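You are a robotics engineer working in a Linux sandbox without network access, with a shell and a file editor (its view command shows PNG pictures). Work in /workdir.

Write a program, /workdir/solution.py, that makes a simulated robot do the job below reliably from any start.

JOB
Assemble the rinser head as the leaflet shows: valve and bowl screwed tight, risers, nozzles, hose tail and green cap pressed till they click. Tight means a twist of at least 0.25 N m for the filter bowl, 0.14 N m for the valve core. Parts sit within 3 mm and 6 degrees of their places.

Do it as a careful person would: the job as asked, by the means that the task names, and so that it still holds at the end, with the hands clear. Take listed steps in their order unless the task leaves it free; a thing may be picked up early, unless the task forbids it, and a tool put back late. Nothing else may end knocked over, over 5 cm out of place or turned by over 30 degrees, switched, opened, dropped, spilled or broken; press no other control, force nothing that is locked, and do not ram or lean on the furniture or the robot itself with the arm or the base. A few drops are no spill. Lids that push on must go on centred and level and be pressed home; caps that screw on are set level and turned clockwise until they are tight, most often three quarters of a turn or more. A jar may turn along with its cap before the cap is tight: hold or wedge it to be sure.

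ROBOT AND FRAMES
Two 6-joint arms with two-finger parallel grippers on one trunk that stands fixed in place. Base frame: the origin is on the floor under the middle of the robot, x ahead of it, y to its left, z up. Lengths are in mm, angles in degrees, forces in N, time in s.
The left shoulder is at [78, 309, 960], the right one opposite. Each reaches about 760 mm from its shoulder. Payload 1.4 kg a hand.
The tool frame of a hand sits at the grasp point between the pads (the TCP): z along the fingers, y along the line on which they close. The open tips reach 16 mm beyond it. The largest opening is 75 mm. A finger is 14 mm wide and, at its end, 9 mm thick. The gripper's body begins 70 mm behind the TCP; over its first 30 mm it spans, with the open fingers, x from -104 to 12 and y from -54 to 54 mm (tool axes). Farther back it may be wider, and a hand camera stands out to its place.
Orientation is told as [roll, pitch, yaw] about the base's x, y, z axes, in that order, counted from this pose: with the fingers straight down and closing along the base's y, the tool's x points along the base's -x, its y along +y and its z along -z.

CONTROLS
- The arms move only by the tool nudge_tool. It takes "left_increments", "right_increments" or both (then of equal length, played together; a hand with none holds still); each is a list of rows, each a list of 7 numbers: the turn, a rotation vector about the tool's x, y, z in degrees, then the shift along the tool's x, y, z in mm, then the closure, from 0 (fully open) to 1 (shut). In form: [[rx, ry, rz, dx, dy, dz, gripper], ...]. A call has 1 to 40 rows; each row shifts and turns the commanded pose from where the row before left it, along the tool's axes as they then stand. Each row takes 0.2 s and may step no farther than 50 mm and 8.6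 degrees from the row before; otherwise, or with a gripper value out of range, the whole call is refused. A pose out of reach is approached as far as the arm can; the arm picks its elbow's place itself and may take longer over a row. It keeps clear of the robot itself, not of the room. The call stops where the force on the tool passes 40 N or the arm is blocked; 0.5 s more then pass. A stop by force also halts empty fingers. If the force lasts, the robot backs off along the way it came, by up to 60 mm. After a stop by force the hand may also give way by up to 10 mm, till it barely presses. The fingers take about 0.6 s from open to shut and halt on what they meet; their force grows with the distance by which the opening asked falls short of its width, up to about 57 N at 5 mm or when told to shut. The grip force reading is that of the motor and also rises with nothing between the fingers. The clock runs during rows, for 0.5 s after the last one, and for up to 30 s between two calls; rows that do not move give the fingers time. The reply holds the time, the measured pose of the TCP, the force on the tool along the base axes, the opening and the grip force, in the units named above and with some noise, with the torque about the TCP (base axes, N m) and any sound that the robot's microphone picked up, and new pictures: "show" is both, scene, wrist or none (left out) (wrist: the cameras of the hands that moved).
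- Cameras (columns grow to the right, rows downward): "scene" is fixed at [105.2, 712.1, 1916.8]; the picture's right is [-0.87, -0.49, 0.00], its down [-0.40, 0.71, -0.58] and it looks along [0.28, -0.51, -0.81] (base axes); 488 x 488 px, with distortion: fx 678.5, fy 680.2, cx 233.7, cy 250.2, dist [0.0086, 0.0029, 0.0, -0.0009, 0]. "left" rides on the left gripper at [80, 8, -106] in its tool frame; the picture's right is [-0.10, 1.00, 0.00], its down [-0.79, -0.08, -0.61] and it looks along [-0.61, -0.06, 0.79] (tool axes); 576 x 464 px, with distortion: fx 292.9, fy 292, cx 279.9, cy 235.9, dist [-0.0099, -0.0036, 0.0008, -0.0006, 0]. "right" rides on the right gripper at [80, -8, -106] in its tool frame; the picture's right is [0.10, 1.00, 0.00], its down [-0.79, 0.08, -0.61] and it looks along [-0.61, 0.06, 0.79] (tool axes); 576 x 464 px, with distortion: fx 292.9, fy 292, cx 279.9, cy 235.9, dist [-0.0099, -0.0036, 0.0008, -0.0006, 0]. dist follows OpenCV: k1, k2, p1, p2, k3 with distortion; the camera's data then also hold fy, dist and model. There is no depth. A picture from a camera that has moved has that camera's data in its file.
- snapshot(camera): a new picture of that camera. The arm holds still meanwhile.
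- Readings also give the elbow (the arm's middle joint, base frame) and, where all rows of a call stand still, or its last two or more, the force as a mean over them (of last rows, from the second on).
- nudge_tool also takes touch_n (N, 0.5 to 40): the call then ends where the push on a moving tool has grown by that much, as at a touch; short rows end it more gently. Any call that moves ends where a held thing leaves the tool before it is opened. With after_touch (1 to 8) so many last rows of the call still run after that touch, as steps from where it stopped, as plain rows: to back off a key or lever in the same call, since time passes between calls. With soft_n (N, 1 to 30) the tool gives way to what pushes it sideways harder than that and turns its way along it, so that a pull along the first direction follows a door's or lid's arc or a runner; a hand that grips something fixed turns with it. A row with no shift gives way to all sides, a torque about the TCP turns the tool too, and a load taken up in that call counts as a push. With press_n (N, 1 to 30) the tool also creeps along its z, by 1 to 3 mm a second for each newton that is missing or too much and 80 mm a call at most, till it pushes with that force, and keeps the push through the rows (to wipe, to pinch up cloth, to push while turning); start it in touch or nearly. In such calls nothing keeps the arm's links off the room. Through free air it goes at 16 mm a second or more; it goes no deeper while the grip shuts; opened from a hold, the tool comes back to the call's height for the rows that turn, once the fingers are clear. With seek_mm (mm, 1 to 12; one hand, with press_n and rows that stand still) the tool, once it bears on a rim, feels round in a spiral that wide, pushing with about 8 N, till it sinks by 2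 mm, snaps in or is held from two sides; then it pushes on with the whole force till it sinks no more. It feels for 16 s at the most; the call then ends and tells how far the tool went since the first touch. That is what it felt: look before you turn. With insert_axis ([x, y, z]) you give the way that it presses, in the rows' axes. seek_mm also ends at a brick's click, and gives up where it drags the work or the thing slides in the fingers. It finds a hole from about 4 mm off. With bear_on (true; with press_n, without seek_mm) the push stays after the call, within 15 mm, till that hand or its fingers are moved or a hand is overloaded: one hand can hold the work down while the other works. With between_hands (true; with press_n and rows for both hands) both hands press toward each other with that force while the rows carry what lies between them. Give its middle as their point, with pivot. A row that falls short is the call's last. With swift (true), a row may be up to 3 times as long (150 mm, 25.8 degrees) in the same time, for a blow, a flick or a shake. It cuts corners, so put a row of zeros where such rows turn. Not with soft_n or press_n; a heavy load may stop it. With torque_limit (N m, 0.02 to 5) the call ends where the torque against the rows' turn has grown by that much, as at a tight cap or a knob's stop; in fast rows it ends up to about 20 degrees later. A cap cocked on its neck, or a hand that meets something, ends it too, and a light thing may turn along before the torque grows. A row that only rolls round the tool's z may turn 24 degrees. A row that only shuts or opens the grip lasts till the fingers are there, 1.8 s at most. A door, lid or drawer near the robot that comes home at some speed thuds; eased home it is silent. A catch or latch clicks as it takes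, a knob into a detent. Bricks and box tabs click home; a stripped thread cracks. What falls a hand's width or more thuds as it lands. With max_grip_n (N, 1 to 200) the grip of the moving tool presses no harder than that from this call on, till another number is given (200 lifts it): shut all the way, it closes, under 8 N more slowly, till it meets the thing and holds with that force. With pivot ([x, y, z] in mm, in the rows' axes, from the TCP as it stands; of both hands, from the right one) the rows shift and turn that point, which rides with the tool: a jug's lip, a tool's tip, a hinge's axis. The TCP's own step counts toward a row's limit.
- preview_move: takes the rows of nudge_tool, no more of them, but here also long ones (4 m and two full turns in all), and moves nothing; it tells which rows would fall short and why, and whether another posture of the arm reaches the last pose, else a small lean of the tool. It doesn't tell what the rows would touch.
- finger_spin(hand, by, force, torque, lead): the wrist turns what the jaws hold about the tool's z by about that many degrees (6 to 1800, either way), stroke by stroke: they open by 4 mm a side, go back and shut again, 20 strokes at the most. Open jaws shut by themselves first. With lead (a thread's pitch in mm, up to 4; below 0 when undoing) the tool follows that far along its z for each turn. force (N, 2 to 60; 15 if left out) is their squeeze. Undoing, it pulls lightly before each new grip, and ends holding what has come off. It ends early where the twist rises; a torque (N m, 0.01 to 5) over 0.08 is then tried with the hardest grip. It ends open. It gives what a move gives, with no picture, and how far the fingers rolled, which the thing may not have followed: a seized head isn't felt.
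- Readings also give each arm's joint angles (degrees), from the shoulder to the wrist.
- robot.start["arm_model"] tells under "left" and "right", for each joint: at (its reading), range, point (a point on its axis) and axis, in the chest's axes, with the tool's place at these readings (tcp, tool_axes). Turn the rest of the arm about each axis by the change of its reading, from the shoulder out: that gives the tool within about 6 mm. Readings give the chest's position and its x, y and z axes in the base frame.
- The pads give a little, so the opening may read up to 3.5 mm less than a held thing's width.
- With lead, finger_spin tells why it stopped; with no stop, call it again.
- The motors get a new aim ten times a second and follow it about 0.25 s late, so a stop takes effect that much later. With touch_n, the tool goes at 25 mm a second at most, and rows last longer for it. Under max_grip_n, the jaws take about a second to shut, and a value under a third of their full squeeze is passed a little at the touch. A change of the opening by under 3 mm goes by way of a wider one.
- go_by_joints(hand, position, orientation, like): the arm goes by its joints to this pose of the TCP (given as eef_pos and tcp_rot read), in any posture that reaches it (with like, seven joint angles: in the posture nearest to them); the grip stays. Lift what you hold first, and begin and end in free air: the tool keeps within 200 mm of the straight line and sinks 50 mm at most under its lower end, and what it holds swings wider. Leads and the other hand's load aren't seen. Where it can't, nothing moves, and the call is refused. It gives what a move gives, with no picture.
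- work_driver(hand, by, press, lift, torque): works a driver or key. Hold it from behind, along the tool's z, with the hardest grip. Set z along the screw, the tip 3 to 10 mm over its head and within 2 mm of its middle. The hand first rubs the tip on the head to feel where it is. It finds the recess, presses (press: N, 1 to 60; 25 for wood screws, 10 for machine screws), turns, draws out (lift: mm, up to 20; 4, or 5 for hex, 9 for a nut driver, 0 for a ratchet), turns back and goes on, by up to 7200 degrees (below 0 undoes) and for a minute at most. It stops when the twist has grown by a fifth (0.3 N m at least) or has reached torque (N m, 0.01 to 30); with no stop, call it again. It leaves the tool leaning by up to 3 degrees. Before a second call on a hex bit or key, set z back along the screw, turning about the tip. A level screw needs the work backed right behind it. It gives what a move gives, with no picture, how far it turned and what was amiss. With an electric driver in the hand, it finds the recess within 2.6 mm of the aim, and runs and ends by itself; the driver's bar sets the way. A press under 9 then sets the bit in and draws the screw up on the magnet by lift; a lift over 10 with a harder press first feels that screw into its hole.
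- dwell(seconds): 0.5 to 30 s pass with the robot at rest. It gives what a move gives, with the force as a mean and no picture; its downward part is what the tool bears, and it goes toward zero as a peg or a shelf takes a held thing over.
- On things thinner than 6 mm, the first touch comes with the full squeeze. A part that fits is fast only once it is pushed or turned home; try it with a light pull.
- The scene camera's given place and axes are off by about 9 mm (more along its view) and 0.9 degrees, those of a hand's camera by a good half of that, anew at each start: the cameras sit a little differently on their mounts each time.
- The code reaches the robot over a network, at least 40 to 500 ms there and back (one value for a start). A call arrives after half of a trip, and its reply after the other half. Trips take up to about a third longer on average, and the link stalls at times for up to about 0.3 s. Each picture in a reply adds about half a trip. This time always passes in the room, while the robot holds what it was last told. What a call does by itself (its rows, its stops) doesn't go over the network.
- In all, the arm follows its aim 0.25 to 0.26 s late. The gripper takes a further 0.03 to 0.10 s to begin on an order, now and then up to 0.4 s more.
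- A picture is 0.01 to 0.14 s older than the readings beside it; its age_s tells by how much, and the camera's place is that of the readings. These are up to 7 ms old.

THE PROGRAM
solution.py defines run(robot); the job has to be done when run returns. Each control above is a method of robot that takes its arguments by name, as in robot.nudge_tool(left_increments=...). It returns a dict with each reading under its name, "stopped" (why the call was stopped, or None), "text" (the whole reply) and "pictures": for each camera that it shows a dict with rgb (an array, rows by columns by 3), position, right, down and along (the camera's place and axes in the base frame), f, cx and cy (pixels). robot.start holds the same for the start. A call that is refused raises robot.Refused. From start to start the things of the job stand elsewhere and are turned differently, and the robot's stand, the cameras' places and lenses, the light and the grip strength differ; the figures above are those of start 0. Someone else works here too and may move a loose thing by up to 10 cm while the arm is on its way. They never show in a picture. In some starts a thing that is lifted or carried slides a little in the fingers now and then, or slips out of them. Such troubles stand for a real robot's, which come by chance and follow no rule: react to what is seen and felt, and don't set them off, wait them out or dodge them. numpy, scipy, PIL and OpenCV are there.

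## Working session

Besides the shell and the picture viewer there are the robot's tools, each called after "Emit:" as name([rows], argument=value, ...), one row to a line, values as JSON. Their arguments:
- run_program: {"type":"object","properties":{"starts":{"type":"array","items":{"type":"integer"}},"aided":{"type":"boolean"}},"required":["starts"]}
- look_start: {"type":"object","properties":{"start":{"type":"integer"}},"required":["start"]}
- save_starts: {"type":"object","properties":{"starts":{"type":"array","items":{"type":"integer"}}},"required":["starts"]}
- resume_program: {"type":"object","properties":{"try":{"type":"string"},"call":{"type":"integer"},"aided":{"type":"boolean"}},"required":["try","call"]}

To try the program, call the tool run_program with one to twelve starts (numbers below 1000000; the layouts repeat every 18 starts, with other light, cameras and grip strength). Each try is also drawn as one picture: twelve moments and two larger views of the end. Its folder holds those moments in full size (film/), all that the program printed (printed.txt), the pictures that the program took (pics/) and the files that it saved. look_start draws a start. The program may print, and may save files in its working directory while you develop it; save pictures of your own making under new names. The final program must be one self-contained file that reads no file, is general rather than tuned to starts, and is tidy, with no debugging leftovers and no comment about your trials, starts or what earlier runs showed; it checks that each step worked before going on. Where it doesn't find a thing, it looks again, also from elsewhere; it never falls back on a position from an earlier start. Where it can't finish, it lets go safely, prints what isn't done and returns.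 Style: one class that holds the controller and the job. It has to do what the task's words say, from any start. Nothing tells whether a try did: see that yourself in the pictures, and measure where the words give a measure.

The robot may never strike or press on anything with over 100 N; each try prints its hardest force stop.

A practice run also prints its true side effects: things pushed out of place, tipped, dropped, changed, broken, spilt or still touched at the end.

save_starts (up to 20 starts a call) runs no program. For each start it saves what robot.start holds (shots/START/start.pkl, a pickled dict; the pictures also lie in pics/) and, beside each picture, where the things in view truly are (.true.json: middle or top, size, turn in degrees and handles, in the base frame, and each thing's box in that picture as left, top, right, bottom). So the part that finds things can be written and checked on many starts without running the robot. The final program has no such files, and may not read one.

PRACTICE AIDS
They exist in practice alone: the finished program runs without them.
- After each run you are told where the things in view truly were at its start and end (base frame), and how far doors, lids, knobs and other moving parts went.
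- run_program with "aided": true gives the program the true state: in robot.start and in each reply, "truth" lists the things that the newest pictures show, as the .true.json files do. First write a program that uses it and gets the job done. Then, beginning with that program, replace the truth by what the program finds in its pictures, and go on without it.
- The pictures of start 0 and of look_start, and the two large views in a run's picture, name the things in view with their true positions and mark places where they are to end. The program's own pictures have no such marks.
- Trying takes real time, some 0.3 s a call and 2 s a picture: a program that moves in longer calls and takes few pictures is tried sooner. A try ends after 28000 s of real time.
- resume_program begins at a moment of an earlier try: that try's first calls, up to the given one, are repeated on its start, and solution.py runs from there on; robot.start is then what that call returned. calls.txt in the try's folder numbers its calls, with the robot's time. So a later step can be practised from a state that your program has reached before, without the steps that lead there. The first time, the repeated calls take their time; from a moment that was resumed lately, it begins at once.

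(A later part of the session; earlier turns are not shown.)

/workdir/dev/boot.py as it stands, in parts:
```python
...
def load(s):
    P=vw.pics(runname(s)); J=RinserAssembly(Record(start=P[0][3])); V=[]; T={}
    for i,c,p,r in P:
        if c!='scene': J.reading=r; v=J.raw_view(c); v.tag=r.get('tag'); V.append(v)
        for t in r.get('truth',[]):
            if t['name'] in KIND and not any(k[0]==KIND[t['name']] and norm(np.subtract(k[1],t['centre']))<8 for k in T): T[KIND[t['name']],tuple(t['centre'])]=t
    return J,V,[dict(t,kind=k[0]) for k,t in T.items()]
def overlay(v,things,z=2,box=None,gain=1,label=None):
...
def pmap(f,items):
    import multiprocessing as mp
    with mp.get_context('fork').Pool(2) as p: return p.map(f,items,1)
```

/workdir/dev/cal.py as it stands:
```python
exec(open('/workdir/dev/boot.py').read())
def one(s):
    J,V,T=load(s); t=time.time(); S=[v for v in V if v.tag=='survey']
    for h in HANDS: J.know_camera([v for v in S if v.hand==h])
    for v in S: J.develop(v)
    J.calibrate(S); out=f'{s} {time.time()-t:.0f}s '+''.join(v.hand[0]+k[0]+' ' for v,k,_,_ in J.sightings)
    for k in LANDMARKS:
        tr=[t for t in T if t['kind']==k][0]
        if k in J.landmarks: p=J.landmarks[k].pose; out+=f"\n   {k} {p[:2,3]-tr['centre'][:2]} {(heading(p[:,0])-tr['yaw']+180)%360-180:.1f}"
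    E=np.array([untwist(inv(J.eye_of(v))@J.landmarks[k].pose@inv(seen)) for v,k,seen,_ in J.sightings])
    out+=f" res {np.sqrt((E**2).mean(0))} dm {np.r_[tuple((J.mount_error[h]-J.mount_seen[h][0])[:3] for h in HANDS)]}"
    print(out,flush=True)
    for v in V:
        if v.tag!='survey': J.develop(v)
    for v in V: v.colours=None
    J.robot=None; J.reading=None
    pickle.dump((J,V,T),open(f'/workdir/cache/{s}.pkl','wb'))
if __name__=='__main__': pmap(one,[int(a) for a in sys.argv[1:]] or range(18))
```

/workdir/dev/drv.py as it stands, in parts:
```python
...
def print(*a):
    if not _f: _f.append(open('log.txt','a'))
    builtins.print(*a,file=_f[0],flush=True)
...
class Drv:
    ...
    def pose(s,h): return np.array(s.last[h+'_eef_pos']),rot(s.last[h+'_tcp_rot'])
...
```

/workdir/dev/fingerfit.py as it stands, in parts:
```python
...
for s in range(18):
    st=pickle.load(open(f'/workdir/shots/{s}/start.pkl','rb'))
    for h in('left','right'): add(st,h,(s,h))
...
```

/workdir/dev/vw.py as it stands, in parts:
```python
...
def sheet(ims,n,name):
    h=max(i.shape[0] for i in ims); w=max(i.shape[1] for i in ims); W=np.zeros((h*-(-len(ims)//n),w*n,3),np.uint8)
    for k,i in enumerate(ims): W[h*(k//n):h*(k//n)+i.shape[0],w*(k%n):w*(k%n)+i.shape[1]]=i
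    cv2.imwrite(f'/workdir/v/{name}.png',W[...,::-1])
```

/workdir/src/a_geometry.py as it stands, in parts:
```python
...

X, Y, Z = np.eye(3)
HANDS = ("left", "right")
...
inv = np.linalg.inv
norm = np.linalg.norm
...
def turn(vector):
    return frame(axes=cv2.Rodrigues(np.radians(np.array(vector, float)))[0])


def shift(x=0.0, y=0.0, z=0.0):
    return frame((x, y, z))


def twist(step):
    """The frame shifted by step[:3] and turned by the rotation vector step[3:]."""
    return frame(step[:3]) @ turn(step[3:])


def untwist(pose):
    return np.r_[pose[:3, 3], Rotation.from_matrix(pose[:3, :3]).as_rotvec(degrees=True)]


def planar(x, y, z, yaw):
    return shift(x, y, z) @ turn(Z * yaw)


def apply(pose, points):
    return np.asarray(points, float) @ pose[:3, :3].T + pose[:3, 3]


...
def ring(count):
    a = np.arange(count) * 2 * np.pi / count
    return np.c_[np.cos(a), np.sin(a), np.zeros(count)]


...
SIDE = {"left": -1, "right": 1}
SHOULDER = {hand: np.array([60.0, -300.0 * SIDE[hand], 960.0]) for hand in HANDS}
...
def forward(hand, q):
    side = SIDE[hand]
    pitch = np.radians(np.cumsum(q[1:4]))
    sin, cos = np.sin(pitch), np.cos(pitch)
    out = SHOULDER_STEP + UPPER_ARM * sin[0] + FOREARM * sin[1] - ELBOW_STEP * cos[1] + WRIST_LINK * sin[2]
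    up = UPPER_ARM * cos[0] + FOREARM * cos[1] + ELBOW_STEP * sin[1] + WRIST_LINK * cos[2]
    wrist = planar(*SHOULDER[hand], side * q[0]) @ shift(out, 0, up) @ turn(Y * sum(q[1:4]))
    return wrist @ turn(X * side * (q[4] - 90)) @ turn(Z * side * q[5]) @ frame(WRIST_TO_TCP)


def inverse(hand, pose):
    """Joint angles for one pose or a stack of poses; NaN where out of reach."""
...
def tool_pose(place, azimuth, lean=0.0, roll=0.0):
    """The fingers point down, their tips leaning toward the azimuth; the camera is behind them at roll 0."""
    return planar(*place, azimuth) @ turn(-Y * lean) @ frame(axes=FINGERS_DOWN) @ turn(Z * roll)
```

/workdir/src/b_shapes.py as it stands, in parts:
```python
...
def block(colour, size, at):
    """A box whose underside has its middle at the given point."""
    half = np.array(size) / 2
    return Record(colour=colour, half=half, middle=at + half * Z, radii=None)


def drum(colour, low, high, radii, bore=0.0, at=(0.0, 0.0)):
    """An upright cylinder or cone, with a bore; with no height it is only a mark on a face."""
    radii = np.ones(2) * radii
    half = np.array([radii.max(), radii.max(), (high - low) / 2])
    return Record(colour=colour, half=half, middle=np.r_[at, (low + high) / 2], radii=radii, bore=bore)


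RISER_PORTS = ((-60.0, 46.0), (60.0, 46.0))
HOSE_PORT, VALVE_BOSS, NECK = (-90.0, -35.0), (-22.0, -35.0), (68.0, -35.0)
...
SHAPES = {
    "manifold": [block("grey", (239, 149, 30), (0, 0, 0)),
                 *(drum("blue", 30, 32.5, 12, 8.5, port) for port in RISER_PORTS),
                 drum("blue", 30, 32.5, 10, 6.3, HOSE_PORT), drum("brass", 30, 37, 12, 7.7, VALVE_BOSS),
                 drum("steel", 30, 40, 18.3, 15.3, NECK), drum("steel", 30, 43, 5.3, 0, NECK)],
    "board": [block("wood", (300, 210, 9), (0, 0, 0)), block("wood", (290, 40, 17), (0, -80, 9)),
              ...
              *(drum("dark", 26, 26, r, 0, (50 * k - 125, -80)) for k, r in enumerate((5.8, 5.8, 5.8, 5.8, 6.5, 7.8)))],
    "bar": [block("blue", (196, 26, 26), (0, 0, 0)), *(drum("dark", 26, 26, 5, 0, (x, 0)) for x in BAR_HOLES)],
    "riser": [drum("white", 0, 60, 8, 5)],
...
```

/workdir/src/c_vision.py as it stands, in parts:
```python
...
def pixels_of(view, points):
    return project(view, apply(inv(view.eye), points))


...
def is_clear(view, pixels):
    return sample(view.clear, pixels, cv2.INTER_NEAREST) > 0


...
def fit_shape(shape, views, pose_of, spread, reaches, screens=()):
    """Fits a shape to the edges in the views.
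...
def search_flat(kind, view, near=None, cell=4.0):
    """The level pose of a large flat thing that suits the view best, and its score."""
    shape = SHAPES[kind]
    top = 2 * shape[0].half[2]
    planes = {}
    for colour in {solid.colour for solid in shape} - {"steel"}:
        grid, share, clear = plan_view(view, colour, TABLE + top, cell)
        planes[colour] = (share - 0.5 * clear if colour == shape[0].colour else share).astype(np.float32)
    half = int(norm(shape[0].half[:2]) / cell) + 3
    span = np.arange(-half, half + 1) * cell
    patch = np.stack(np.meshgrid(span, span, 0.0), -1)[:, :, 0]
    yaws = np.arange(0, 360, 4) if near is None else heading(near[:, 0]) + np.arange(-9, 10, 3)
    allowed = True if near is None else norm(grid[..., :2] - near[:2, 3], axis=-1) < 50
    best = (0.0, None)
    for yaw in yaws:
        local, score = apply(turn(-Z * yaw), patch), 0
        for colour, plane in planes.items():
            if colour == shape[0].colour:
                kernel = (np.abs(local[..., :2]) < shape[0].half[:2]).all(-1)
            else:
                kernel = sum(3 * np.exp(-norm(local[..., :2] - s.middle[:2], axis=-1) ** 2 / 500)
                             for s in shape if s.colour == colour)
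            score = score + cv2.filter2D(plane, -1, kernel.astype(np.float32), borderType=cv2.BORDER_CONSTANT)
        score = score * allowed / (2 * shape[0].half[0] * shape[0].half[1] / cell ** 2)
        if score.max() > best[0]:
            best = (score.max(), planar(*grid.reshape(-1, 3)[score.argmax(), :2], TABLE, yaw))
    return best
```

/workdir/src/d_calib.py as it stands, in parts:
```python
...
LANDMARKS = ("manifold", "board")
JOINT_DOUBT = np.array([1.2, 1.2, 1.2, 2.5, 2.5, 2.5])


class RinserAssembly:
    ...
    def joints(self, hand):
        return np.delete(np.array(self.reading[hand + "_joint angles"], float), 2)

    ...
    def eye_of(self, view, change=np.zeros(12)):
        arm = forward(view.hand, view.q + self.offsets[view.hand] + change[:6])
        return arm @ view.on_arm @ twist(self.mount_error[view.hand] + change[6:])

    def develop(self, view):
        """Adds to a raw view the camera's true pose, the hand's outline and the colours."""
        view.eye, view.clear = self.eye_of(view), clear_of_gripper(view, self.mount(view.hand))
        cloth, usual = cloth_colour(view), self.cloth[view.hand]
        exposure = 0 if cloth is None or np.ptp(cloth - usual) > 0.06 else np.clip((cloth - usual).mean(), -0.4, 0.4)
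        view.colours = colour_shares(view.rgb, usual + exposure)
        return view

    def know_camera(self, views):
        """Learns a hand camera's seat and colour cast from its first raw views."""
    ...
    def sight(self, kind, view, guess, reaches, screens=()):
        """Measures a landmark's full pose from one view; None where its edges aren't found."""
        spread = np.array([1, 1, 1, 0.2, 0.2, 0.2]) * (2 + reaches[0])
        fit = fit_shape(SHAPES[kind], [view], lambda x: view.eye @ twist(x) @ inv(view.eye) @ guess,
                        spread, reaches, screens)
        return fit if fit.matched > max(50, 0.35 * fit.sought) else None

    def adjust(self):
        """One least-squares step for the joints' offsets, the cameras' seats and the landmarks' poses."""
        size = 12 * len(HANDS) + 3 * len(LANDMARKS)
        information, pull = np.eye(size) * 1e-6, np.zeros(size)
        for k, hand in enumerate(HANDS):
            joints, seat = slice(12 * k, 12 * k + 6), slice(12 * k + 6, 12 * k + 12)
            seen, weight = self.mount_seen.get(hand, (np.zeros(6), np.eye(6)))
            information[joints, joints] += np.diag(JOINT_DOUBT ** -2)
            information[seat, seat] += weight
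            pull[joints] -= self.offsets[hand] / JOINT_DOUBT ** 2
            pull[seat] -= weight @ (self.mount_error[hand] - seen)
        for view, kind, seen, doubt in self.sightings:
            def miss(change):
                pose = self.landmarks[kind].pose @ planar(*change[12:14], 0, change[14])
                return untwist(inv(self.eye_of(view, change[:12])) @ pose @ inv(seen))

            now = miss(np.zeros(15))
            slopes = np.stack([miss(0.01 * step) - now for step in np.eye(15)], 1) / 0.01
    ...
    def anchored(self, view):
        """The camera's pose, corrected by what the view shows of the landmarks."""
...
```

View /workdir/v/a.png

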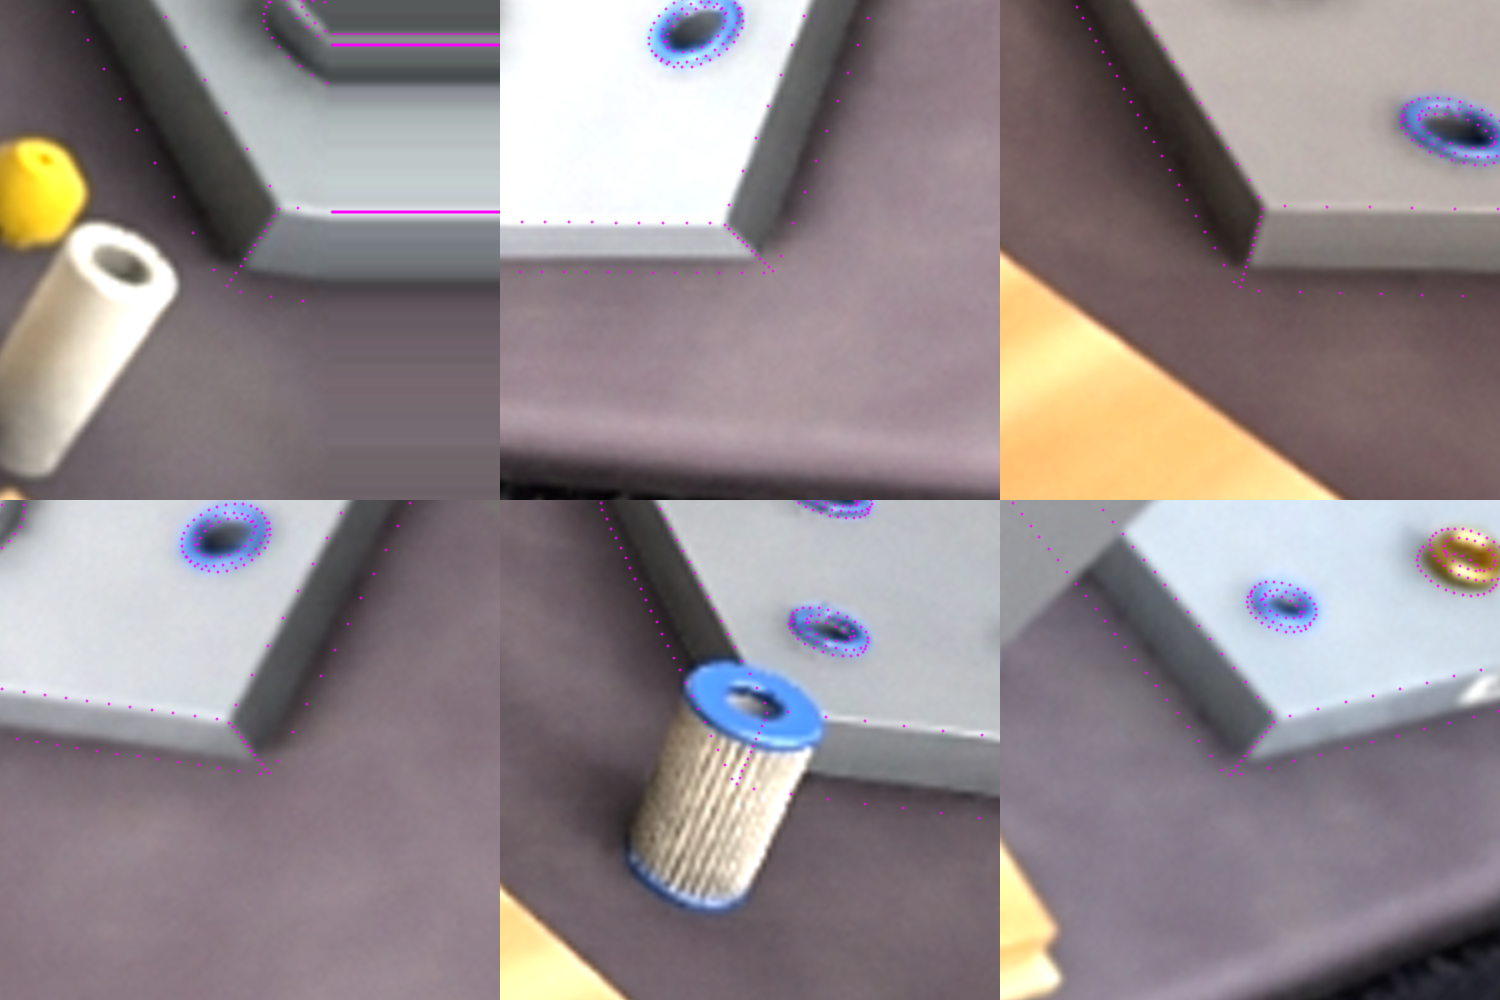

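```bash
cd /workdir/src; python3 - <<'E'
s=open('b_shapes.py').read()
a=s.index('    "manifold": ['); b=s.index('    "bar": [')
s=s[:a]+'''    "manifold": [block("grey", (239.3, 149.5, 20.6), (0, 0, DECK - 20.6)),
                 *(drum("blue", DECK, DECK + 1.8, 12.4, 8.2, port) for port in RISER_PORTS),
                 drum("blue", DECK, DECK + 1.8, 10.35, 6.1, HOSE_PORT),
                 drum("brass", DECK, DECK + 6.3, 11.25, 7.4, VALVE_BOSS),
                 drum("steel", DECK, DECK + 11, 18.35, 15.7, NECK), drum("steel", DECK, DECK + 14.4, 5.45, 0, NECK)],
    "board": [block("wood", (299.5, 209.6, 9), (0, 0, 0)), block("wood", (290, 39.8, 16.6), (0, -78, 9)),
              block("wood", (9.5, 56, 7.5), (0, 0, 9)),
              *(drum("dark", 25.6, 25.6, r, 0, (50 * k - 125, -78)) for k, r in enumerate([5.7] * 4 + [6.6, 7.6]))],
'''+s[b:]
s=s.replace('RISER_PORTS = ','DECK = 25.0  # height of the manifold\'s top face\nRISER_PORTS = ')
open('b_shapes.py','w').write(s)
for f in('c_vision.py','d_calib.py'):
    s=open(f).read().replace('2 * shape[0].half[2]','shape[0].middle[2] + shape[0].half[2]'); open(f,'w').write(s)
E
cd ../dev; export OMP_NUM_THREADS=1 OPENBLAS_NUM_THREADS=1; python3 cal.py | cut -c1-150
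cat > /tmp/t.py <<'E'
exec(open('/workdir/dev/boot.py').read())
for s in range(18):
    J,V,T=pickle.load(open(f'/workdir/cache/{s}.pkl','rb'))
    for v,k,seen,d in J.sightings:
        for v2,k2,seen2,d2 in J.sightings:
            if v is v2 and k=='board' and k2=='manifold': P=inv(seen)@seen2; print(s,v.hand[0],P[2,3].round(1),P[2,:2]*57.3,end=' | ')
E
python3 /tmp/t.py
```

```text
0 17s lb lb lb lb rb rb rm rm lm rm rm rm rm lm rm 
   manifold [-13.22 -17.67] -1.8
   board [-15.55 -21.61] -2.7 res [3.16 6.95 4.32 0.32 0.6  0.35] dm [ 0.29 -0.06  0.12  0.55 -0.58  0.06]
1 19s lb lb lb rb rb rm lb rm rm lm lm rm rm rm rm 
   manifold [ 6.02 -2.82] -0.7
   board [10.5 -3.4] -0.6 res [6.6  1.96 2.99 0.25 0.73 0.57] dm [-0.21 -0.17  0.   -0.33  0.04  0.02]
2 16s lb lb lb lb rb rb lb rm rm rm rm rm lm lm 
   manifold [  0.45 -17.03] -1.7
   board [ 10.69 -16.28] -1.8 res [7.62 9.33 6.16 1.5  0.79 0.65] dm [ 0.39 -0.18  0.04  0.1  -0.36  0.05]
3 15s lb lb lb rb lb lb rb rm rb rm rm rm lm rm 
   manifold [4.28 8.1 ] 0.2
   board [-0.81  5.5 ] 0.2 res [5.24 9.57 7.32 1.09 0.92 0.3 ] dm [-0.1   0.02 -0.03  0.11 -0.36  0.05]
4 15s lb lb lb rm rb rm rm rm rm lm lm rm 
   manifold [-0.27  0.57] -0.2
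   board [-1.82 -2.11] -0.2 res [ 8.7  12.83  3.72  1.39  1.13  1.15] dm [-0.45 -0.84  0.07  0.07 -0.46  0.1 ]
5 15s lb lb lb rb rm rm lm rm rm rm rm lm 
   manifold [-11.65 -17.51] -2.8
   board [  3.42 -22.8 ] 177.4 res [4.36 5.92 7.1  0.83 0.65 0.5 ] dm [ 0.27 -0.09  0.02 -0.22 -0.09  0.02]
6 15s lb lb lb rb rm rb rm lm rm lb rm rm rm rm lm 
   manifold [-7.9 -5.9] -0.8
   board [-4.79 -6.51] -0.7 res [6.15 9.9  5.96 1.4  1.46 1.04] dm [ 0.01 -0.28  0.05 -0.08 -0.52  0.05]
7 16s lb lb rb lb lb rb rb rb lb rm rm rm rm lm rm rm rm lm 
   manifold [-6.49 -5.1 ] -0.4
   board [-6.09 -3.83] -1.0 res [ 9.76  8.47 14.08  1.57  1.34  0.81] dm [-0.    0.08 -0.03 -0.01 -0.28 -0.03]
8 17s lb lb rb lb rb lb rb rb rm rm rm lb rm lm rm rm lm rm 
   manifold [  4.04 -19.62] -2.0
   board [ 16.8 -19.1] -2.0 res [9.04 6.66 3.2  1.05 1.14 0.3 ] dm [ 0.13  0.03  0.    0.28 -0.25  0.01]
9 16s lb lb rb lb lb lb rm rm rm lm rm rm rm rm lm 
   manifold [-8.31 -0.59] -0.2
   board [-3.58 -2.57] -0.7 res [2.93 4.95 1.23 0.67 0.52 0.31] dm [ 0.12  0.    0.02 -0.29 -0.39  0.08]
10 19s rb lb lb lb lb lb rb rm rm rb lm rm rm rb rm lm rm rm 
   manifold [ -4.03 -14.67] -1.8
   board [  6.46 -14.52] -1.7 res [3.77 6.24 5.96 0.78 0.49 0.52] dm [-0.16 -0.1  -0.    0.15 -0.16 -0.02]
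11 17s lb lb lb lb rb rm rm lm rb rm lb rm lm 
   manifold [-0.7   7.86] 2.1
   board [-11.17   9.67] 1.8 res [ 4.12 10.68 12.46  1.64  1.33  0.66] dm [ 0.36 -0.12  0.06  0.16 -0.44  0.08]
12 17s lb lb lb lb lm rm rm rm lb rm rb rm lm rm 
   manifold [-5.57 -5.52] -0.0
   board [-3.5  -4.06] -0.6 res [7.74 3.76 4.16 0.38 1.27 0.29] dm [ 0.68 -0.03  0.06  0.06 -0.39  0.03]
13 18s lb lb lb lb rm rm rb rm rm rb lm lm lb rm 
   manifold [13.63  7.77] 1.1
   board [-2.75 10.8 ] 1.3 res [6.23 8.59 2.7  0.37 0.59 0.47] dm [ 0.42 -0.22  0.12 -0.22 -0.26  0.11]
14 20s lb lb rb lb lb lb rb rm rb rb rm rm lm rm rm rm rm lm 
   manifold [ 0.8  -2.43] -0.2
   board [-0.64 -2.53] 0.2 res [4.88 2.43 6.68 0.3  0.92 0.35] dm [ 0.37  0.03  0.02  0.57 -0.52  0.02]
15 18s lb lb lb lb lb rb rm rm rm rm lm lm rm lm 
   manifold [ 6.22 -2.15] -0.7
   board [ 8.06 -2.24] -0.2 res [4.41 6.04 1.54 0.86 0.77 0.3 ] dm [ 0.38 -0.21  0.04  0.08 -0.49  0.05]
17 18s lb lb lb lb rb rb rm rm rm lm rm rm lm rm 
   manifold [-12.41 -13.79] -2.9
   board [  2.16 -12.27] -2.3 res [11.3   5.76  6.87  1.66  2.3   0.54] dm [-0.07 -0.32  0.02 -0.23 -0.24  0.05]
16 20s lb rb lb rm rm rb rm rm rm rm lm lm 
   manifold [ 1.43 12.88] 1.7
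   board [-52.18  10.94] 1.6 res [15.51  5.67  4.91  1.05  0.58  0.39] dm [ 0.05 -0.07  0.01  0.36 -0.65  0.11]
0 l 0.1 [-0.39 -0.17] | 0 r -1.0 [-0.14  0.01] | 0 r 12.6 [-2.26  0.  ] | 1 l -1.6 [ 0.01 -0.77] | 1 r 5.2 [-2.18 -1.7 ] | 1 r 3.4 [-0.33 -0.34] | 2 l -1.5 [-0.15 -0.15] | 2 r -0.3 [-0.16  0.26] | 2 r 1.6 [-1.53  2.62] | 3 l -14.9 [ 0.   -3.95] | 3 r 0.8 [0.89 0.01] | 3 r -9.9 [-0.14 -1.8 ] | 4 l 0.3 [-0.16 -0.59] | 4 r 0.0 [0.33 0.75] | 5 l 9.9 [ 3.29 -0.28] | 5 r -19.9 [-0.    1.35] | 6 l 0.1 [ 0.09 -0.38] | 6 r -13.6 [ 1.91 -1.45] | 6 r -2.1 [ 0.03 -0.32] | 7 l -23.9 [-1.94 -2.94] | 7 r -0.6 [0.04 0.01] | 7 r -0.5 [0.02 1.02] | 7 r 2.6 [0.64 0.2 ] | 7 r 9.4 [2.18 0.02] | 7 l 0.6 [ 0.12 -0.57] | 8 l -15.0 [-0.07 -2.63] | 8 r -0.5 [ 0.29 -0.06] | 8 r 16.4 [0.16 3.78] | 8 r 1.3 [-0.62  0.58] | 8 r 4.8 [-1.59  2.48] | 8 l -0.8 [0.38 0.14] | 9 l 1.2 [-0.89 -0.19] | 9 r 1.8 [-0.32  0.11] | 10 r -1.0 [-0.14  0.06] | 10 l -14.2 [0.24 1.5 ] | 10 l -0.2 [-0.15  0.04] | 10 r -0.4 [ 0.07 -0.61] | 10 r -0.7 [-0.19 -0.08] | 10 r 0.6 [-0.19 -0.02] | 11 l -1.0 [-0.07  0.12] | 11 r -1.5 [-0.32 -0.16] | 12 l 1.7 [-0.58 -0.56] | 12 r -4.5 [-1.15  0.96] | 13 l 0.9 [ 0.37 -0.01] | 13 r -0.7 [ 0.09 -0.29] | 13 r 28.5 [ 0.81 -1.63] | 14 l -1.5 [-0.72 -0.28] | 14 r -0.7 [0.41 0.26] | 14 l 0.8 [ 0.17 -0.06] | 14 r 12.2 [1.82 0.59] | 14 r -1.2 [-0.22  0.2 ] | 14 r 2.2 [0.47 0.45] | 15 l 1.7 [-1.69  0.15] | 15 l -1.8 [-0.03 -0.33] | 15 r 0.8 [-0.3  -0.09] | 16 l -0.4 [ 1.34 -1.01] | 16 r 12.2 [ 3.05 -0.51] | 17 l -1.4 [-0.09  0.02] | 17 r 19.5 [-6.01  6.47] | 17 r 2.5 [-0.1   0.39] | 
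```

```bash
cd /workdir/src; sed -i 's/^DECK = 25.0/DECK = 24.6/' b_shapes.py; cd ../dev; cat > tcal.py <<'E'
# calibration with the landmarks held at their true places (for learning colours and shapes)
exec(open('/workdir/dev/boot.py').read())
def marks(v,k,pose): return is_clear(v,pixels_of(v,apply(pose,[s.middle for s in SHAPES[k][1:]]))).sum()
def solve(J,h,S):
    def f(x):
        out=[x[:6]/JOINT_DOUBT,np.linalg.cholesky(J.mount_seen[h][1]).T@(x[6:]-J.mount_seen[h][0])]
        for v,k,seen,d,W in S:
            e=W@untwist(inv(forward(h,v.q+x[:6])@v.on_arm@twist(x[6:]))@J.landmarks[k].pose@inv(seen)); out.append(e/(1+e@e/30)**.25)
        return np.concatenate(out)
    o=least_squares(f,np.r_[J.offsets[h],J.mount_error[h]],max_nfev=8); J.offsets[h],J.mount_error[h]=o.x[:6],o.x[6:]
def item(J,v,k,fit):
    sl=np.stack([untwist(inv(J.eye_of(v))@J.eye_of(v,.01*e)) for e in np.eye(12)[:6]],1)*100; d=inv(fit.information)
    return v,k,inv(v.eye)@fit.pose,d,np.linalg.cholesky(inv(d+.15**2*sl@sl.T+np.diag([.1]*3+[.002]*3))).T
def one(s):
    J,V,T=load(s); tr={t['kind']:t for t in T}
    for k in LANDMARKS: J.landmarks[k]=Record(kind=k,pose=planar(*tr[k]['centre'][:2],740,tr[k]['yaw']))
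    out=f'{s}'
    for h in HANDS:
        W=[v for v in V if v.hand==h]; J.know_camera([v for v in W if v.tag=='survey'])
        for v in W: J.develop(v)
        pairs=sorted([(v,k) for v in W for k in LANDMARKS],key=lambda a:-marks(*a,J.landmarks[a[1]].pose)); S=[]
        for v,k in pairs[:4]:
            v.eye=J.eye_of(v); sc,g=search_flat(k,v,J.landmarks[k].pose); fit=J.sight(k,v,g,(16,8,4,3,2,1.5))
            if fit and fit.matched>.5*fit.sought: S.append(item(J,v,k,fit))
        solve(J,h,S)
        for reaches in((8,4,3,2,1.5),(3,2,1.5)):
            S=[]
            for v,k in pairs:
                v.eye=J.eye_of(v)
                if marks(v,k,J.landmarks[k].pose)<3: continue
                fit=J.sight(k,v,J.landmarks[k].pose,reaches)
                if fit: S.append(item(J,v,k,fit)); v.q_=fit.matched/fit.sought
            solve(J,h,S)
        J.sightings+=[a[:4] for a in S]
        E=np.array([untwist(inv(J.eye_of(v))@J.landmarks[k].pose@inv(seen)) for v,k,seen,_,_ in S]); chi=[norm(a[4]@e) for a,e in zip(S,E)]
        out+=f"\n  {h[0]} n={len(S)} off={J.offsets[h].round(1)} res={np.sqrt((E**2).mean(0)).round(2)} chi={np.median(chi):.1f},{max(chi):.1f} dm={(J.mount_error[h]-J.mount_seen[h][0])[:3].round(1)} q={min(a[0].q_ for a in S):.2f}"
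    print(out,flush=True)
    for v in V: v.eye=J.eye_of(v); v.eye=J.anchored(v); v.colours=None
    J.robot=J.reading=None; pickle.dump((J,V,T),open(f'/workdir/cache/t{s}.pkl','wb'))
if __name__=='__main__': pmap(one,[int(a) for a in sys.argv[1:]] or range(18))
E
export OMP_NUM_THREADS=1 OPENBLAS_NUM_THREADS=1; python3 tcal.py
```

```text
0
  l n=9 off=[-0.2  1.7 -2.3  2.4  0.5  0.4] res=[2.25 2.35 1.61 0.23 0.22 0.17] chi=2.7,4.2 dm=[0.7 0.1 0.1] q=0.47
  r n=11 off=[-1.   3.  -3.9  4.2  0.2  1.6] res=[1.63 2.73 2.6  0.37 0.36 0.21] chi=4.0,5.4 dm=[-0.   0.1  0. ] q=0.37
1
  l n=12 off=[ 0.9 -2.5  3.6 -3.8  2.7  4. ] res=[3.19 2.41 2.01 0.29 0.32 0.22] chi=4.1,7.8 dm=[ 0.4 -0.4  0.1] q=0.46
  r n=11 off=[ 0.  -0.7  0.8 -1.  -0.8 -1.4] res=[2.56 1.28 1.47 0.25 0.31 0.24] chi=2.3,5.8 dm=[-0.2  0.1 -0. ] q=0.37
3
  l n=6 off=[ 1.7  0.1 -0.1 -0.1  3.4  0.2] res=[3.88 0.94 1.93 0.24 0.43 0.21] chi=2.0,7.7 dm=[ 0.1  0.1 -0. ] q=0.50
  r n=14 off=[-0.7 -1.1  1.6 -1.3 -1.1  1.8] res=[2.37 1.55 2.06 0.31 0.27 0.21] chi=2.7,5.7 dm=[-0.3 -0.1  0.1] q=0.42
2
  l n=14 off=[-0.8 -2.8  3.9 -3.8 -2.2 -0.1] res=[1.95 2.31 1.91 0.18 0.17 0.19] chi=3.1,6.0 dm=[ 0.6 -0.3  0. ] q=0.42
  r n=9 off=[-0.3  1.5 -1.7  1.6  0.3 -0.9] res=[1.83 1.41 1.28 0.36 0.41 0.18] chi=3.0,4.7 dm=[-0.4 -0.1  0. ] q=0.43
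5
  l n=11 off=[-0.3 -1.7  2.7 -2.8 -1.5 -2. ] res=[2.81 2.23 2.97 0.35 0.18 0.16] chi=3.3,8.2 dm=[ 0.5 -0.7  0.1] q=0.41
  r n=6 off=[-0.3  3.  -3.6  4.1  2.6  2. ] res=[1.6  3.29 3.84 0.31 0.26 0.24] chi=2.3,8.5 dm=[ 0.3  0.1 -0.1] q=0.35
4
  l n=9 off=[-0.3 -0.   0.1 -0.6 -0.5  0.6] res=[1.99 3.75 1.33 0.57 0.23 0.08] chi=3.1,8.0 dm=[-0.5 -1.6  0.2] q=0.65
  r n=17 off=[-0.7  0.1 -0.   0.4 -0.5  2.4] res=[1.13 2.04 1.32 0.26 0.24 0.19] chi=1.9,6.5 dm=[-0.2 -0.4  0.2] q=0.58
6
  l n=11 off=[-0.3 -0.3  0.8 -0.5 -0.1  1.9] res=[2.44 2.33 1.71 0.39 0.24 0.18] chi=2.3,7.2 dm=[ 0.  -0.1  0. ] q=0.37
  r n=12 off=[ 0.5  1.6 -2.   2.2  2.  -1.2] res=[1.77 1.4  1.47 0.31 0.28 0.34] chi=2.3,5.6 dm=[0.  0.1 0. ] q=0.37
7
  l n=8 off=[ 1.  -2.9  4.  -4.5  0.7 -0.1] res=[4.41 2.59 3.06 0.43 0.46 0.27] chi=3.8,14.6 dm=[ 0.  -0.5  0.1] q=0.52
  r n=16 off=[-0.   2.1 -2.7  2.6  0.5 -0.9] res=[2.08 1.48 1.68 0.34 0.35 0.29] chi=2.9,5.3 dm=[-0.4 -0.   0. ] q=0.39
8
  l n=6 off=[ 0.  -4.3  5.5 -5.5 -1.4  3.6] res=[2.67 1.9  2.76 0.35 0.36 0.25] chi=3.2,5.0 dm=[ 0.3 -0.3  0.1] q=0.43
  r n=22 off=[ 0.6 -0.4  0.6 -0.9  0.8 -1.5] res=[1.5  1.36 1.52 0.21 0.23 0.14] chi=2.4,4.4 dm=[ 0.3 -0.3  0. ] q=0.54
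9
  l n=15 off=[ 0.4  0.5 -0.5  0.5  1.5  0.9] res=[2.43 1.72 2.76 0.31 0.34 0.24] chi=2.4,12.3 dm=[ 0.2  0.  -0. ] q=0.36
  r n=7 off=[-1.3  1.8 -2.3  2.7 -1.5  0.2] res=[3.22 0.98 1.75 0.28 0.36 0.23] chi=1.9,4.8 dm=[-0.2 -0.2  0. ] q=0.41
10
  l n=13 off=[ 0.9 -2.4  3.8 -4.   0.6 -2.3] res=[3.39 1.95 2.39 0.36 0.52 0.21] chi=3.4,10.4 dm=[ 0.  -0.4  0.1] q=0.38
  r n=12 off=[ 1.1  1.3 -1.7  1.6  2.5 -2.5] res=[2.47 0.98 2.21 0.2  0.37 0.27] chi=2.7,7.0 dm=[-0.5  0.3 -0. ] q=0.35
11
  l n=11 off=[-0.5  3.2 -4.2  4.6 -0.5  0.9] res=[2.36 2.77 2.61 0.56 0.31 0.25] chi=4.3,7.1 dm=[0.4 0.2 0. ] q=0.36
  r n=17 off=[ 0.5 -0.3  0.7 -1.   0.3 -3.4] res=[2.07 1.79 1.64 0.39 0.31 0.25] chi=3.2,5.9 dm=[ 0.4 -0.2 -0. ] q=0.39
12
  l n=23 off=[-0.1  0.6 -0.7  0.8  0.5  0.2] res=[1.35 2.96 1.25 0.57 0.2  0.36] chi=2.1,14.0 dm=[1.2 0.2 0. ] q=0.35
  r n=8 off=[ 1.   1.4 -2.   1.3  2.9 -1.2] res=[2.17 3.75 1.53 0.56 0.6  0.46] chi=2.4,12.7 dm=[ 0.3 -0.1  0. ] q=0.42
13
  l n=15 off=[ 0.8  1.5 -2.3  1.9  2.4 -1.3] res=[1.9  1.89 1.77 0.28 0.22 0.24] chi=2.7,7.4 dm=[ 1.1 -0.   0.1] q=0.37
  r n=13 off=[ 1.3 -3.   4.1 -4.9  1.3 -0.5] res=[3.68 2.82 2.72 0.6  0.47 0.4 ] chi=4.2,13.4 dm=[-0.5  0.1  0.1] q=0.36
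14
  l n=16 off=[-0.9 -0.3  0.6 -0.4 -1.6  1. ] res=[2.97 1.1  1.51 0.24 0.28 0.17] chi=1.8,11.8 dm=[0.7 0.  0.1] q=0.47
  r n=16 off=[ 0.7  0.3 -0.4  0.   1.  -3.7] res=[0.99 1.19 1.84 0.22 0.33 0.17] chi=2.5,4.9 dm=[ 0.7 -0.6  0. ] q=0.35
15
  l n=26 off=[-0.7 -1.9  2.7 -2.8 -2.3 -2.5] res=[2.18 2.24 2.02 0.27 0.37 0.25] chi=2.7,6.7 dm=[ 0.7 -0.4 -0. ] q=0.42
  r n=10 off=[ 0.5 -1.3  1.7 -1.6  1.6  3.7] res=[2.01 2.23 1.07 0.19 0.37 0.4 ] chi=2.3,6.1 dm=[ 0.7 -0.7 -0.1] q=0.37
16
  l n=9 off=[-0.   2.6 -3.5  3.3 -0.1  1.5] res=[2.64 3.79 1.28 0.48 0.51 0.37] chi=3.0,8.4 dm=[ 0.4  0.2 -0.1] q=0.40
  r n=19 off=[-0.4 -0.2  0.7 -0.7 -1.4  0.2] res=[1.73 1.29 1.54 0.27 0.3  0.16] chi=2.6,4.5 dm=[ 0.5 -0.8  0.1] q=0.37
17
  l n=18 off=[ 0.5 -1.2  2.  -2.3  1.2  1.2] res=[1.67 0.94 1.39 0.28 0.25 0.18] chi=2.2,6.8 dm=[ 0.1 -0.4  0. ] q=0.54
  r n=6 off=[-1.9  2.6 -3.   4.2 -0.5  1.2] res=[3.18 2.16 1.2  0.23 0.48 0.29] chi=3.1,4.1 dm=[ 0.   0.1 -0. ] q=0.38
```

```bash
cd /workdir/dev; cat > /tmp/t.py <<'E'
exec(open('/workdir/dev/boot.py').read())
D=[]
for s in range(18):
    J,V,T=pickle.load(open(f'/workdir/cache/t{s}.pkl','rb'))
    for h in HANDS:
        rows=[]
        for v,k,seen,d in J.sightings:
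            if v.hand!=h: continue
            def miss(c): return untwist(inv(J.eye_of(v,c))@J.landmarks[k].pose@inv(seen))
            e=miss(np.zeros(12)); sl=np.stack([miss(.01*c)-e for c in np.eye(12)],1)*100
            rows.append((e,sl,d,v.q,k))
        D.append((s,h,J.offsets[h],J.mount_error[h]-J.mount_seen[h][0],J.mount_seen[h][1],rows))
pickle.dump(D,open('/workdir/cache/lin.pkl','wb'))
E
python3 /tmp/t.py; cat > /tmp/t2.py <<'E'
import numpy as np,pickle
from numpy.linalg import inv
np.set_printoptions(precision=2,suppress=True,linewidth=200)
D=pickle.load(open('/workdir/cache/lin.pkl','rb'))
def run(extra,sig,tr=.15,ret=False,shared=None):
    tot=0;X=[];R=[]
    for s,h,off,dm,Hm,rows in D:
        A=[np.c_[sl,extra(sl,q)] for e,sl,d,q,k in rows]; n=A[0].shape[1]
        P=np.zeros((n,n)); P[:6,:6]=np.eye(6)/25; P[6:12,6:12]=inv(inv(Hm)+np.diag([.25]*3+[.01]*3)); P[12:,12:]=np.diag(1/np.array(sig,float)**2)
        x0=np.r_[off,dm,np.zeros(n-12)]; w=np.ones(len(rows))
        Ws=[inv(d+sl[:,:6]@np.diag(np.ones(6)*tr**2)@sl[:,:6].T+np.diag([.05]*3+[.001]*3)) for e,sl,d,q,k in rows]
        for it in range(5):
            H=P+sum(a.T@W@a*u for a,W,u in zip(A,Ws,w)); g=P@x0+sum(a.T@W@r[0]*u for a,W,u,r in zip(A,Ws,w,rows)); x=-np.linalg.solve(H,g)
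            c=np.array([(r[0]+a@x)@W@(r[0]+a@x) for a,W,r in zip(A,Ws,rows)]); w=12/(6+c)
        tot+=(12*np.log(1+c/6)).sum()+(x0+x)@P@(x0+x)+np.linalg.slogdet(H)[1]-np.linalg.slogdet(P)[1]-sum(np.linalg.slogdet(W)[1] for W in Ws)
        X.append(x0+x); R+=[(r[0]+a@x,r[3],r[4]) for a,r in zip(A,rows)]
    return (np.array(X),R) if ret else round(tot)
none=lambda sl,q:np.zeros((6,0))
for tr in(.03,.06,.1,.15,.2): print(tr,run(none,[],tr))
q0=np.array([0,30,70,75,90,0])
lin=lambda sl,q:sl[:,:6]*(q-q0)/57.3
for sg in(.3,1,2): print('lin',sg,run(lin,[sg]*6,.1))
for j in range(6): print('lin',j,run(lin,np.eye(6)[j]*1+1e-3,.1))
X,R=run(lin,[1]*6,.1,True); print(X.mean(0),X.std(0))
X,R=run(none,[],.1,True); print(X.mean(0),X.std(0)); C=X[:,:6].T@X[:,:6]/36; print(np.linalg.eigh(C)[0]**.5,'\n',np.linalg.eigh(C)[1].T); print(C)
for k in('board','manifold'): E=np.array([r[0] for r in R if r[2]==k]); print(k,np.median(E,0),np.median(np.abs(E),0)*1.48)
E
python3 /tmp/t2.py
```

```text
0.03 5323
0.06 4415
0.1 3952
0.15 3854
0.2 3962
lin 0.3 3823
lin 1 3986
lin 2 4207
lin 0 3944
lin 1 3843
lin 2 3936
lin 3 3940
lin 4 3938
lin 5 4083
[ 0.11  0.05  0.05 -0.08  0.38  0.06  0.22 -0.22  0.   -0.13 -0.07 -0.   -0.14  0.1  -0.14 -0.37 -0.41 -0.08] [0.82 2.05 2.78 2.87 1.49 1.88 0.59 0.42 0.29 0.19 0.15 0.02 0.47 0.72 0.31 0.48 0.6  0.07]
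[ 0.05  0.08  0.04 -0.09  0.38  0.07  0.19 -0.08 -0.06 -0.14 -0.07 -0.  ] [0.79 1.97 2.62 2.78 1.49 1.89 0.53 0.56 0.32 0.2  0.15 0.02]
[0.09 0.19 0.3  1.64 1.91 4.31] 
 [[-0.38 -0.56 -0.67 -0.28  0.14 -0.02]
 [ 0.14 -0.68  0.21  0.69  0.02 -0.04]
 [-0.81  0.11  0.38  0.15  0.38 -0.12]
 [-0.38 -0.01  0.01  0.08 -0.9  -0.19]
 [ 0.18  0.02 -0.03 -0.06  0.12 -0.97]
 [-0.06  0.46 -0.61  0.64  0.08 -0.02]]
[[ 0.63 -0.5   0.63 -0.85  0.89 -0.42]
 [-0.5   3.9  -5.16  5.44  0.68 -0.2 ]
 [ 0.63 -5.16  6.89 -7.24 -0.87  0.29]
 [-0.85  5.44 -7.24  7.73  0.69 -0.  ]
 [ 0.89  0.68 -0.87  0.69  2.37 -0.01]
 [-0.42 -0.2   0.29 -0.   -0.01  3.57]]
board [ 0.18 -0.23 -0.04 -0.02 -0.03  0.01] [1.69 1.62 1.37 0.27 0.28 0.22]
manifold [-0.31 -0.25 -0.26 -0.03  0.03  0.01] [1.88 1.53 1.74 0.3  0.34 0.19]
```

```bash
cd /workdir/dev; cat >> /tmp/t2.py <<'E'
print('----')
exec(open('/workdir/src/a_geometry.py').read().replace('X, Y, Z =','X_, Y, Z =').replace('turn(X *','turn(X_ *'))
E=[];E2=[]
for (s,h,*_),x in zip(D,X):
    st=pickle.load(open(f'/workdir/shots/{s}/start.pkl','rb')); q=np.delete(np.array(st[h+'_joint angles']),2)
    E.append(np.r_[forward(h,q+x[:6])[:3,3]-forward(h,q)[:3,3]]*[1,SIDE[h],1])
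print('start posture',np.mean(E,0),np.std(E,0))
def spread(q): return np.array([(forward('right',q+x[:6])[:3,3]-forward('right',q)[:3,3]) for x in X]).std(0)
for p in([300,-300,1000],[400,-300,900],[450,-300,850],[480,-250,800],[400,-300,800]):
    q=inverse('right',tool_pose(p,0)); print(p,spread(q))
def grav(q):
    a,b,c=np.radians(np.cumsum(q[1:4])); t4=np.sin(c)*1; t3=t4+np.sin(b)*2.2-np.cos(b)*.5; t2=t3+np.sin(a)*3.2; return np.array([t2-3.5,t3-2.2,t4])
for j in range(3):
    for sg in(.1,.3):
        f=lambda sl,q:sl[:,[j+1]]*grav(q)[j]; print('grav',j+2,sg,run(f,[sg],.13),run(f,[sg],.13,True)[0][:,12:].mean(0))
print(run(none,[],.13))
for j in range(6): print('tr',j,[run(none,[],np.where(np.arange(6)==j,t,.13)) for t in(.03,.07,.2,.3)])
E
sed -i 's/^for tr in.*//; s/^for sg in(.3,1,2).*//; s/^for j in range(6): print(.lin.*//' /tmp/t2.py; python3 /tmp/t2.py | sed -n '/----/,$p'
```

```text
----
start posture [ 0.56 -0.68 -0.38] [1.53 3.09 3.28]
[300, -300, 1000] [1.4  2.85 4.12]
[400, -300, 900] [1.52 3.03 0.86]
[450, -300, 850] [1.95 3.34 1.75]
[480, -250, 800] [2.42 3.84 3.  ]
[400, -300, 800] [1.67 3.03 1.38]
grav 2 0.1 3802 [0.03]
grav 2 0.3 3794 [0.06]
grav 3 0.1 3854 [0.02]
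grav 3 0.3 3845 [0.15]
grav 4 0.1 3854 [0.03]
grav 4 0.3 3841 [0.17]
3856
tr 0 [4258, 3996, 3912, 4086]
tr 1 [4057, 3941, 3889, 4023]
tr 2 [3818, 3821, 3946, 4110]
tr 3 [3931, 3882, 3915, 4063]
tr 4 [4129, 3986, 3854, 3962]
tr 5 [4077, 3961, 3859, 3965]
```

```bash
cd /workdir/src; python3 - <<'E'
s=open('d_calib.py').read()
s=s.replace('JOINT_DOUBT = np.array([1.2, 1.2, 1.2, 2.5, 2.5, 2.5])\n','''JOINT_PLAY = 0.15
''')
s=s.replace("information[joints, joints] += np.diag(JOINT_DOUBT ** -2)","information[joints, joints] += offset_prior(hand)")
s=s.replace("pull[joints] -= self.offsets[hand] / JOINT_DOUBT ** 2","pull[joints] -= offset_prior(hand) @ self.offsets[hand]")
open('d_calib.py','w').write(s)
s=open('a_geometry.py').read()
s=s.rstrip()+'''


def slopes_of(function, count, step=0.01):
    """The value of a vector function at zero, and its derivatives there."""
    value = function(np.zeros(count))
    return value, np.stack([function(step * way) - value for way in np.eye(count)], 1) / step


def offset_prior(hand):
    """Information on the joints' zero errors: they turn the tool by degrees but shift it by millimetres only."""
    q = inverse(hand, tool_pose(SHOULDER[hand] + [320, 0, -60], 0))
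    slopes = slopes_of(lambda change: untwist(inv(forward(hand, q)) @ forward(hand, q + change)), 6)[1]
    return slopes.T @ np.diag(np.array([2.5, 3.5, 2.0, 2.5, 2.5, 2.5]) ** -2) @ slopes


'''
open('a_geometry.py','w').write(s)
E
cd ../dev; sed -i 's|x\[:6\]/JOINT_DOUBT|np.linalg.cholesky(offset_prior(h)).T@x[:6]|' tcal.py; export OMP_NUM_THREADS=1 OPENBLAS_NUM_THREADS=1; python3 tcal.py > /tmp/tcal.txt; cat >> boot.py <<'E'
def upright(t): return planar(*t['centre'][:2],t['foot_top_z'][0],t['yaw'])
def tcache(s): return pickle.load(open(f'/workdir/cache/t{s}.pkl','rb'))
E
cat > /tmp/t.py <<'E'
exec(open('/workdir/dev/boot.py').read())
C={}
for s in (9,11,12,13,14,15,16,17):
    J,V,T=tcache(s)
    for t in T:
        if t['tilt']>1 or t['kind'] in LANDMARKS: continue
        P=upright(t); c=apply(P,[0,0,HEIGHT[t['kind']]/2])
        for v in V:
            d=v.eye[:3,3]-c; u=pixels_of(v,c)
            if is_clear(v,u+25*ring(8)[:,:2]).all() and norm(d)<270: C.setdefault(t['kind'],[]).append((d[2]/norm(d)+norm(d)/400,s,v,P,c,norm(d)))
ims=[]
for k in('riser','nozzle','cartridge','bowl','core','cap','tail','seal'):
    L=sorted(C[k],key=lambda a:a[0])
    for _,s,v,P,c,d in L[:3]:
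        f=fit_shape(SHAPES[k],[v],lambda x:shift(*x)@P,[2,2,2],(3,2,1.5)); w=(max(HEIGHT[k],2*RADIUS[k])*1.45)*293/d; z=280/w
        im=overlay(v,[],z,(c,w),gain=1.8 if k=='bowl' else 1.2,label=(k,s)); 
        ims.append(im)
        if len(ims)%3==0: ims[-1]=overlay(L[0][2],[(k,fit_shape(SHAPES[k],[L[0][2]],lambda x:shift(*x)@L[0][3],[2,2,2],(3,2,1.5)).pose)],280/((max(HEIGHT[k],2*RADIUS[k])*1.45)*293/L[0][5]),(L[0][4],(max(HEIGHT[k],2*RADIUS[k])*1.45)*293/L[0][5]))
vw.sheet(ims,6,'a')
E
python3 /tmp/t.py
```

```text
(no output)
```

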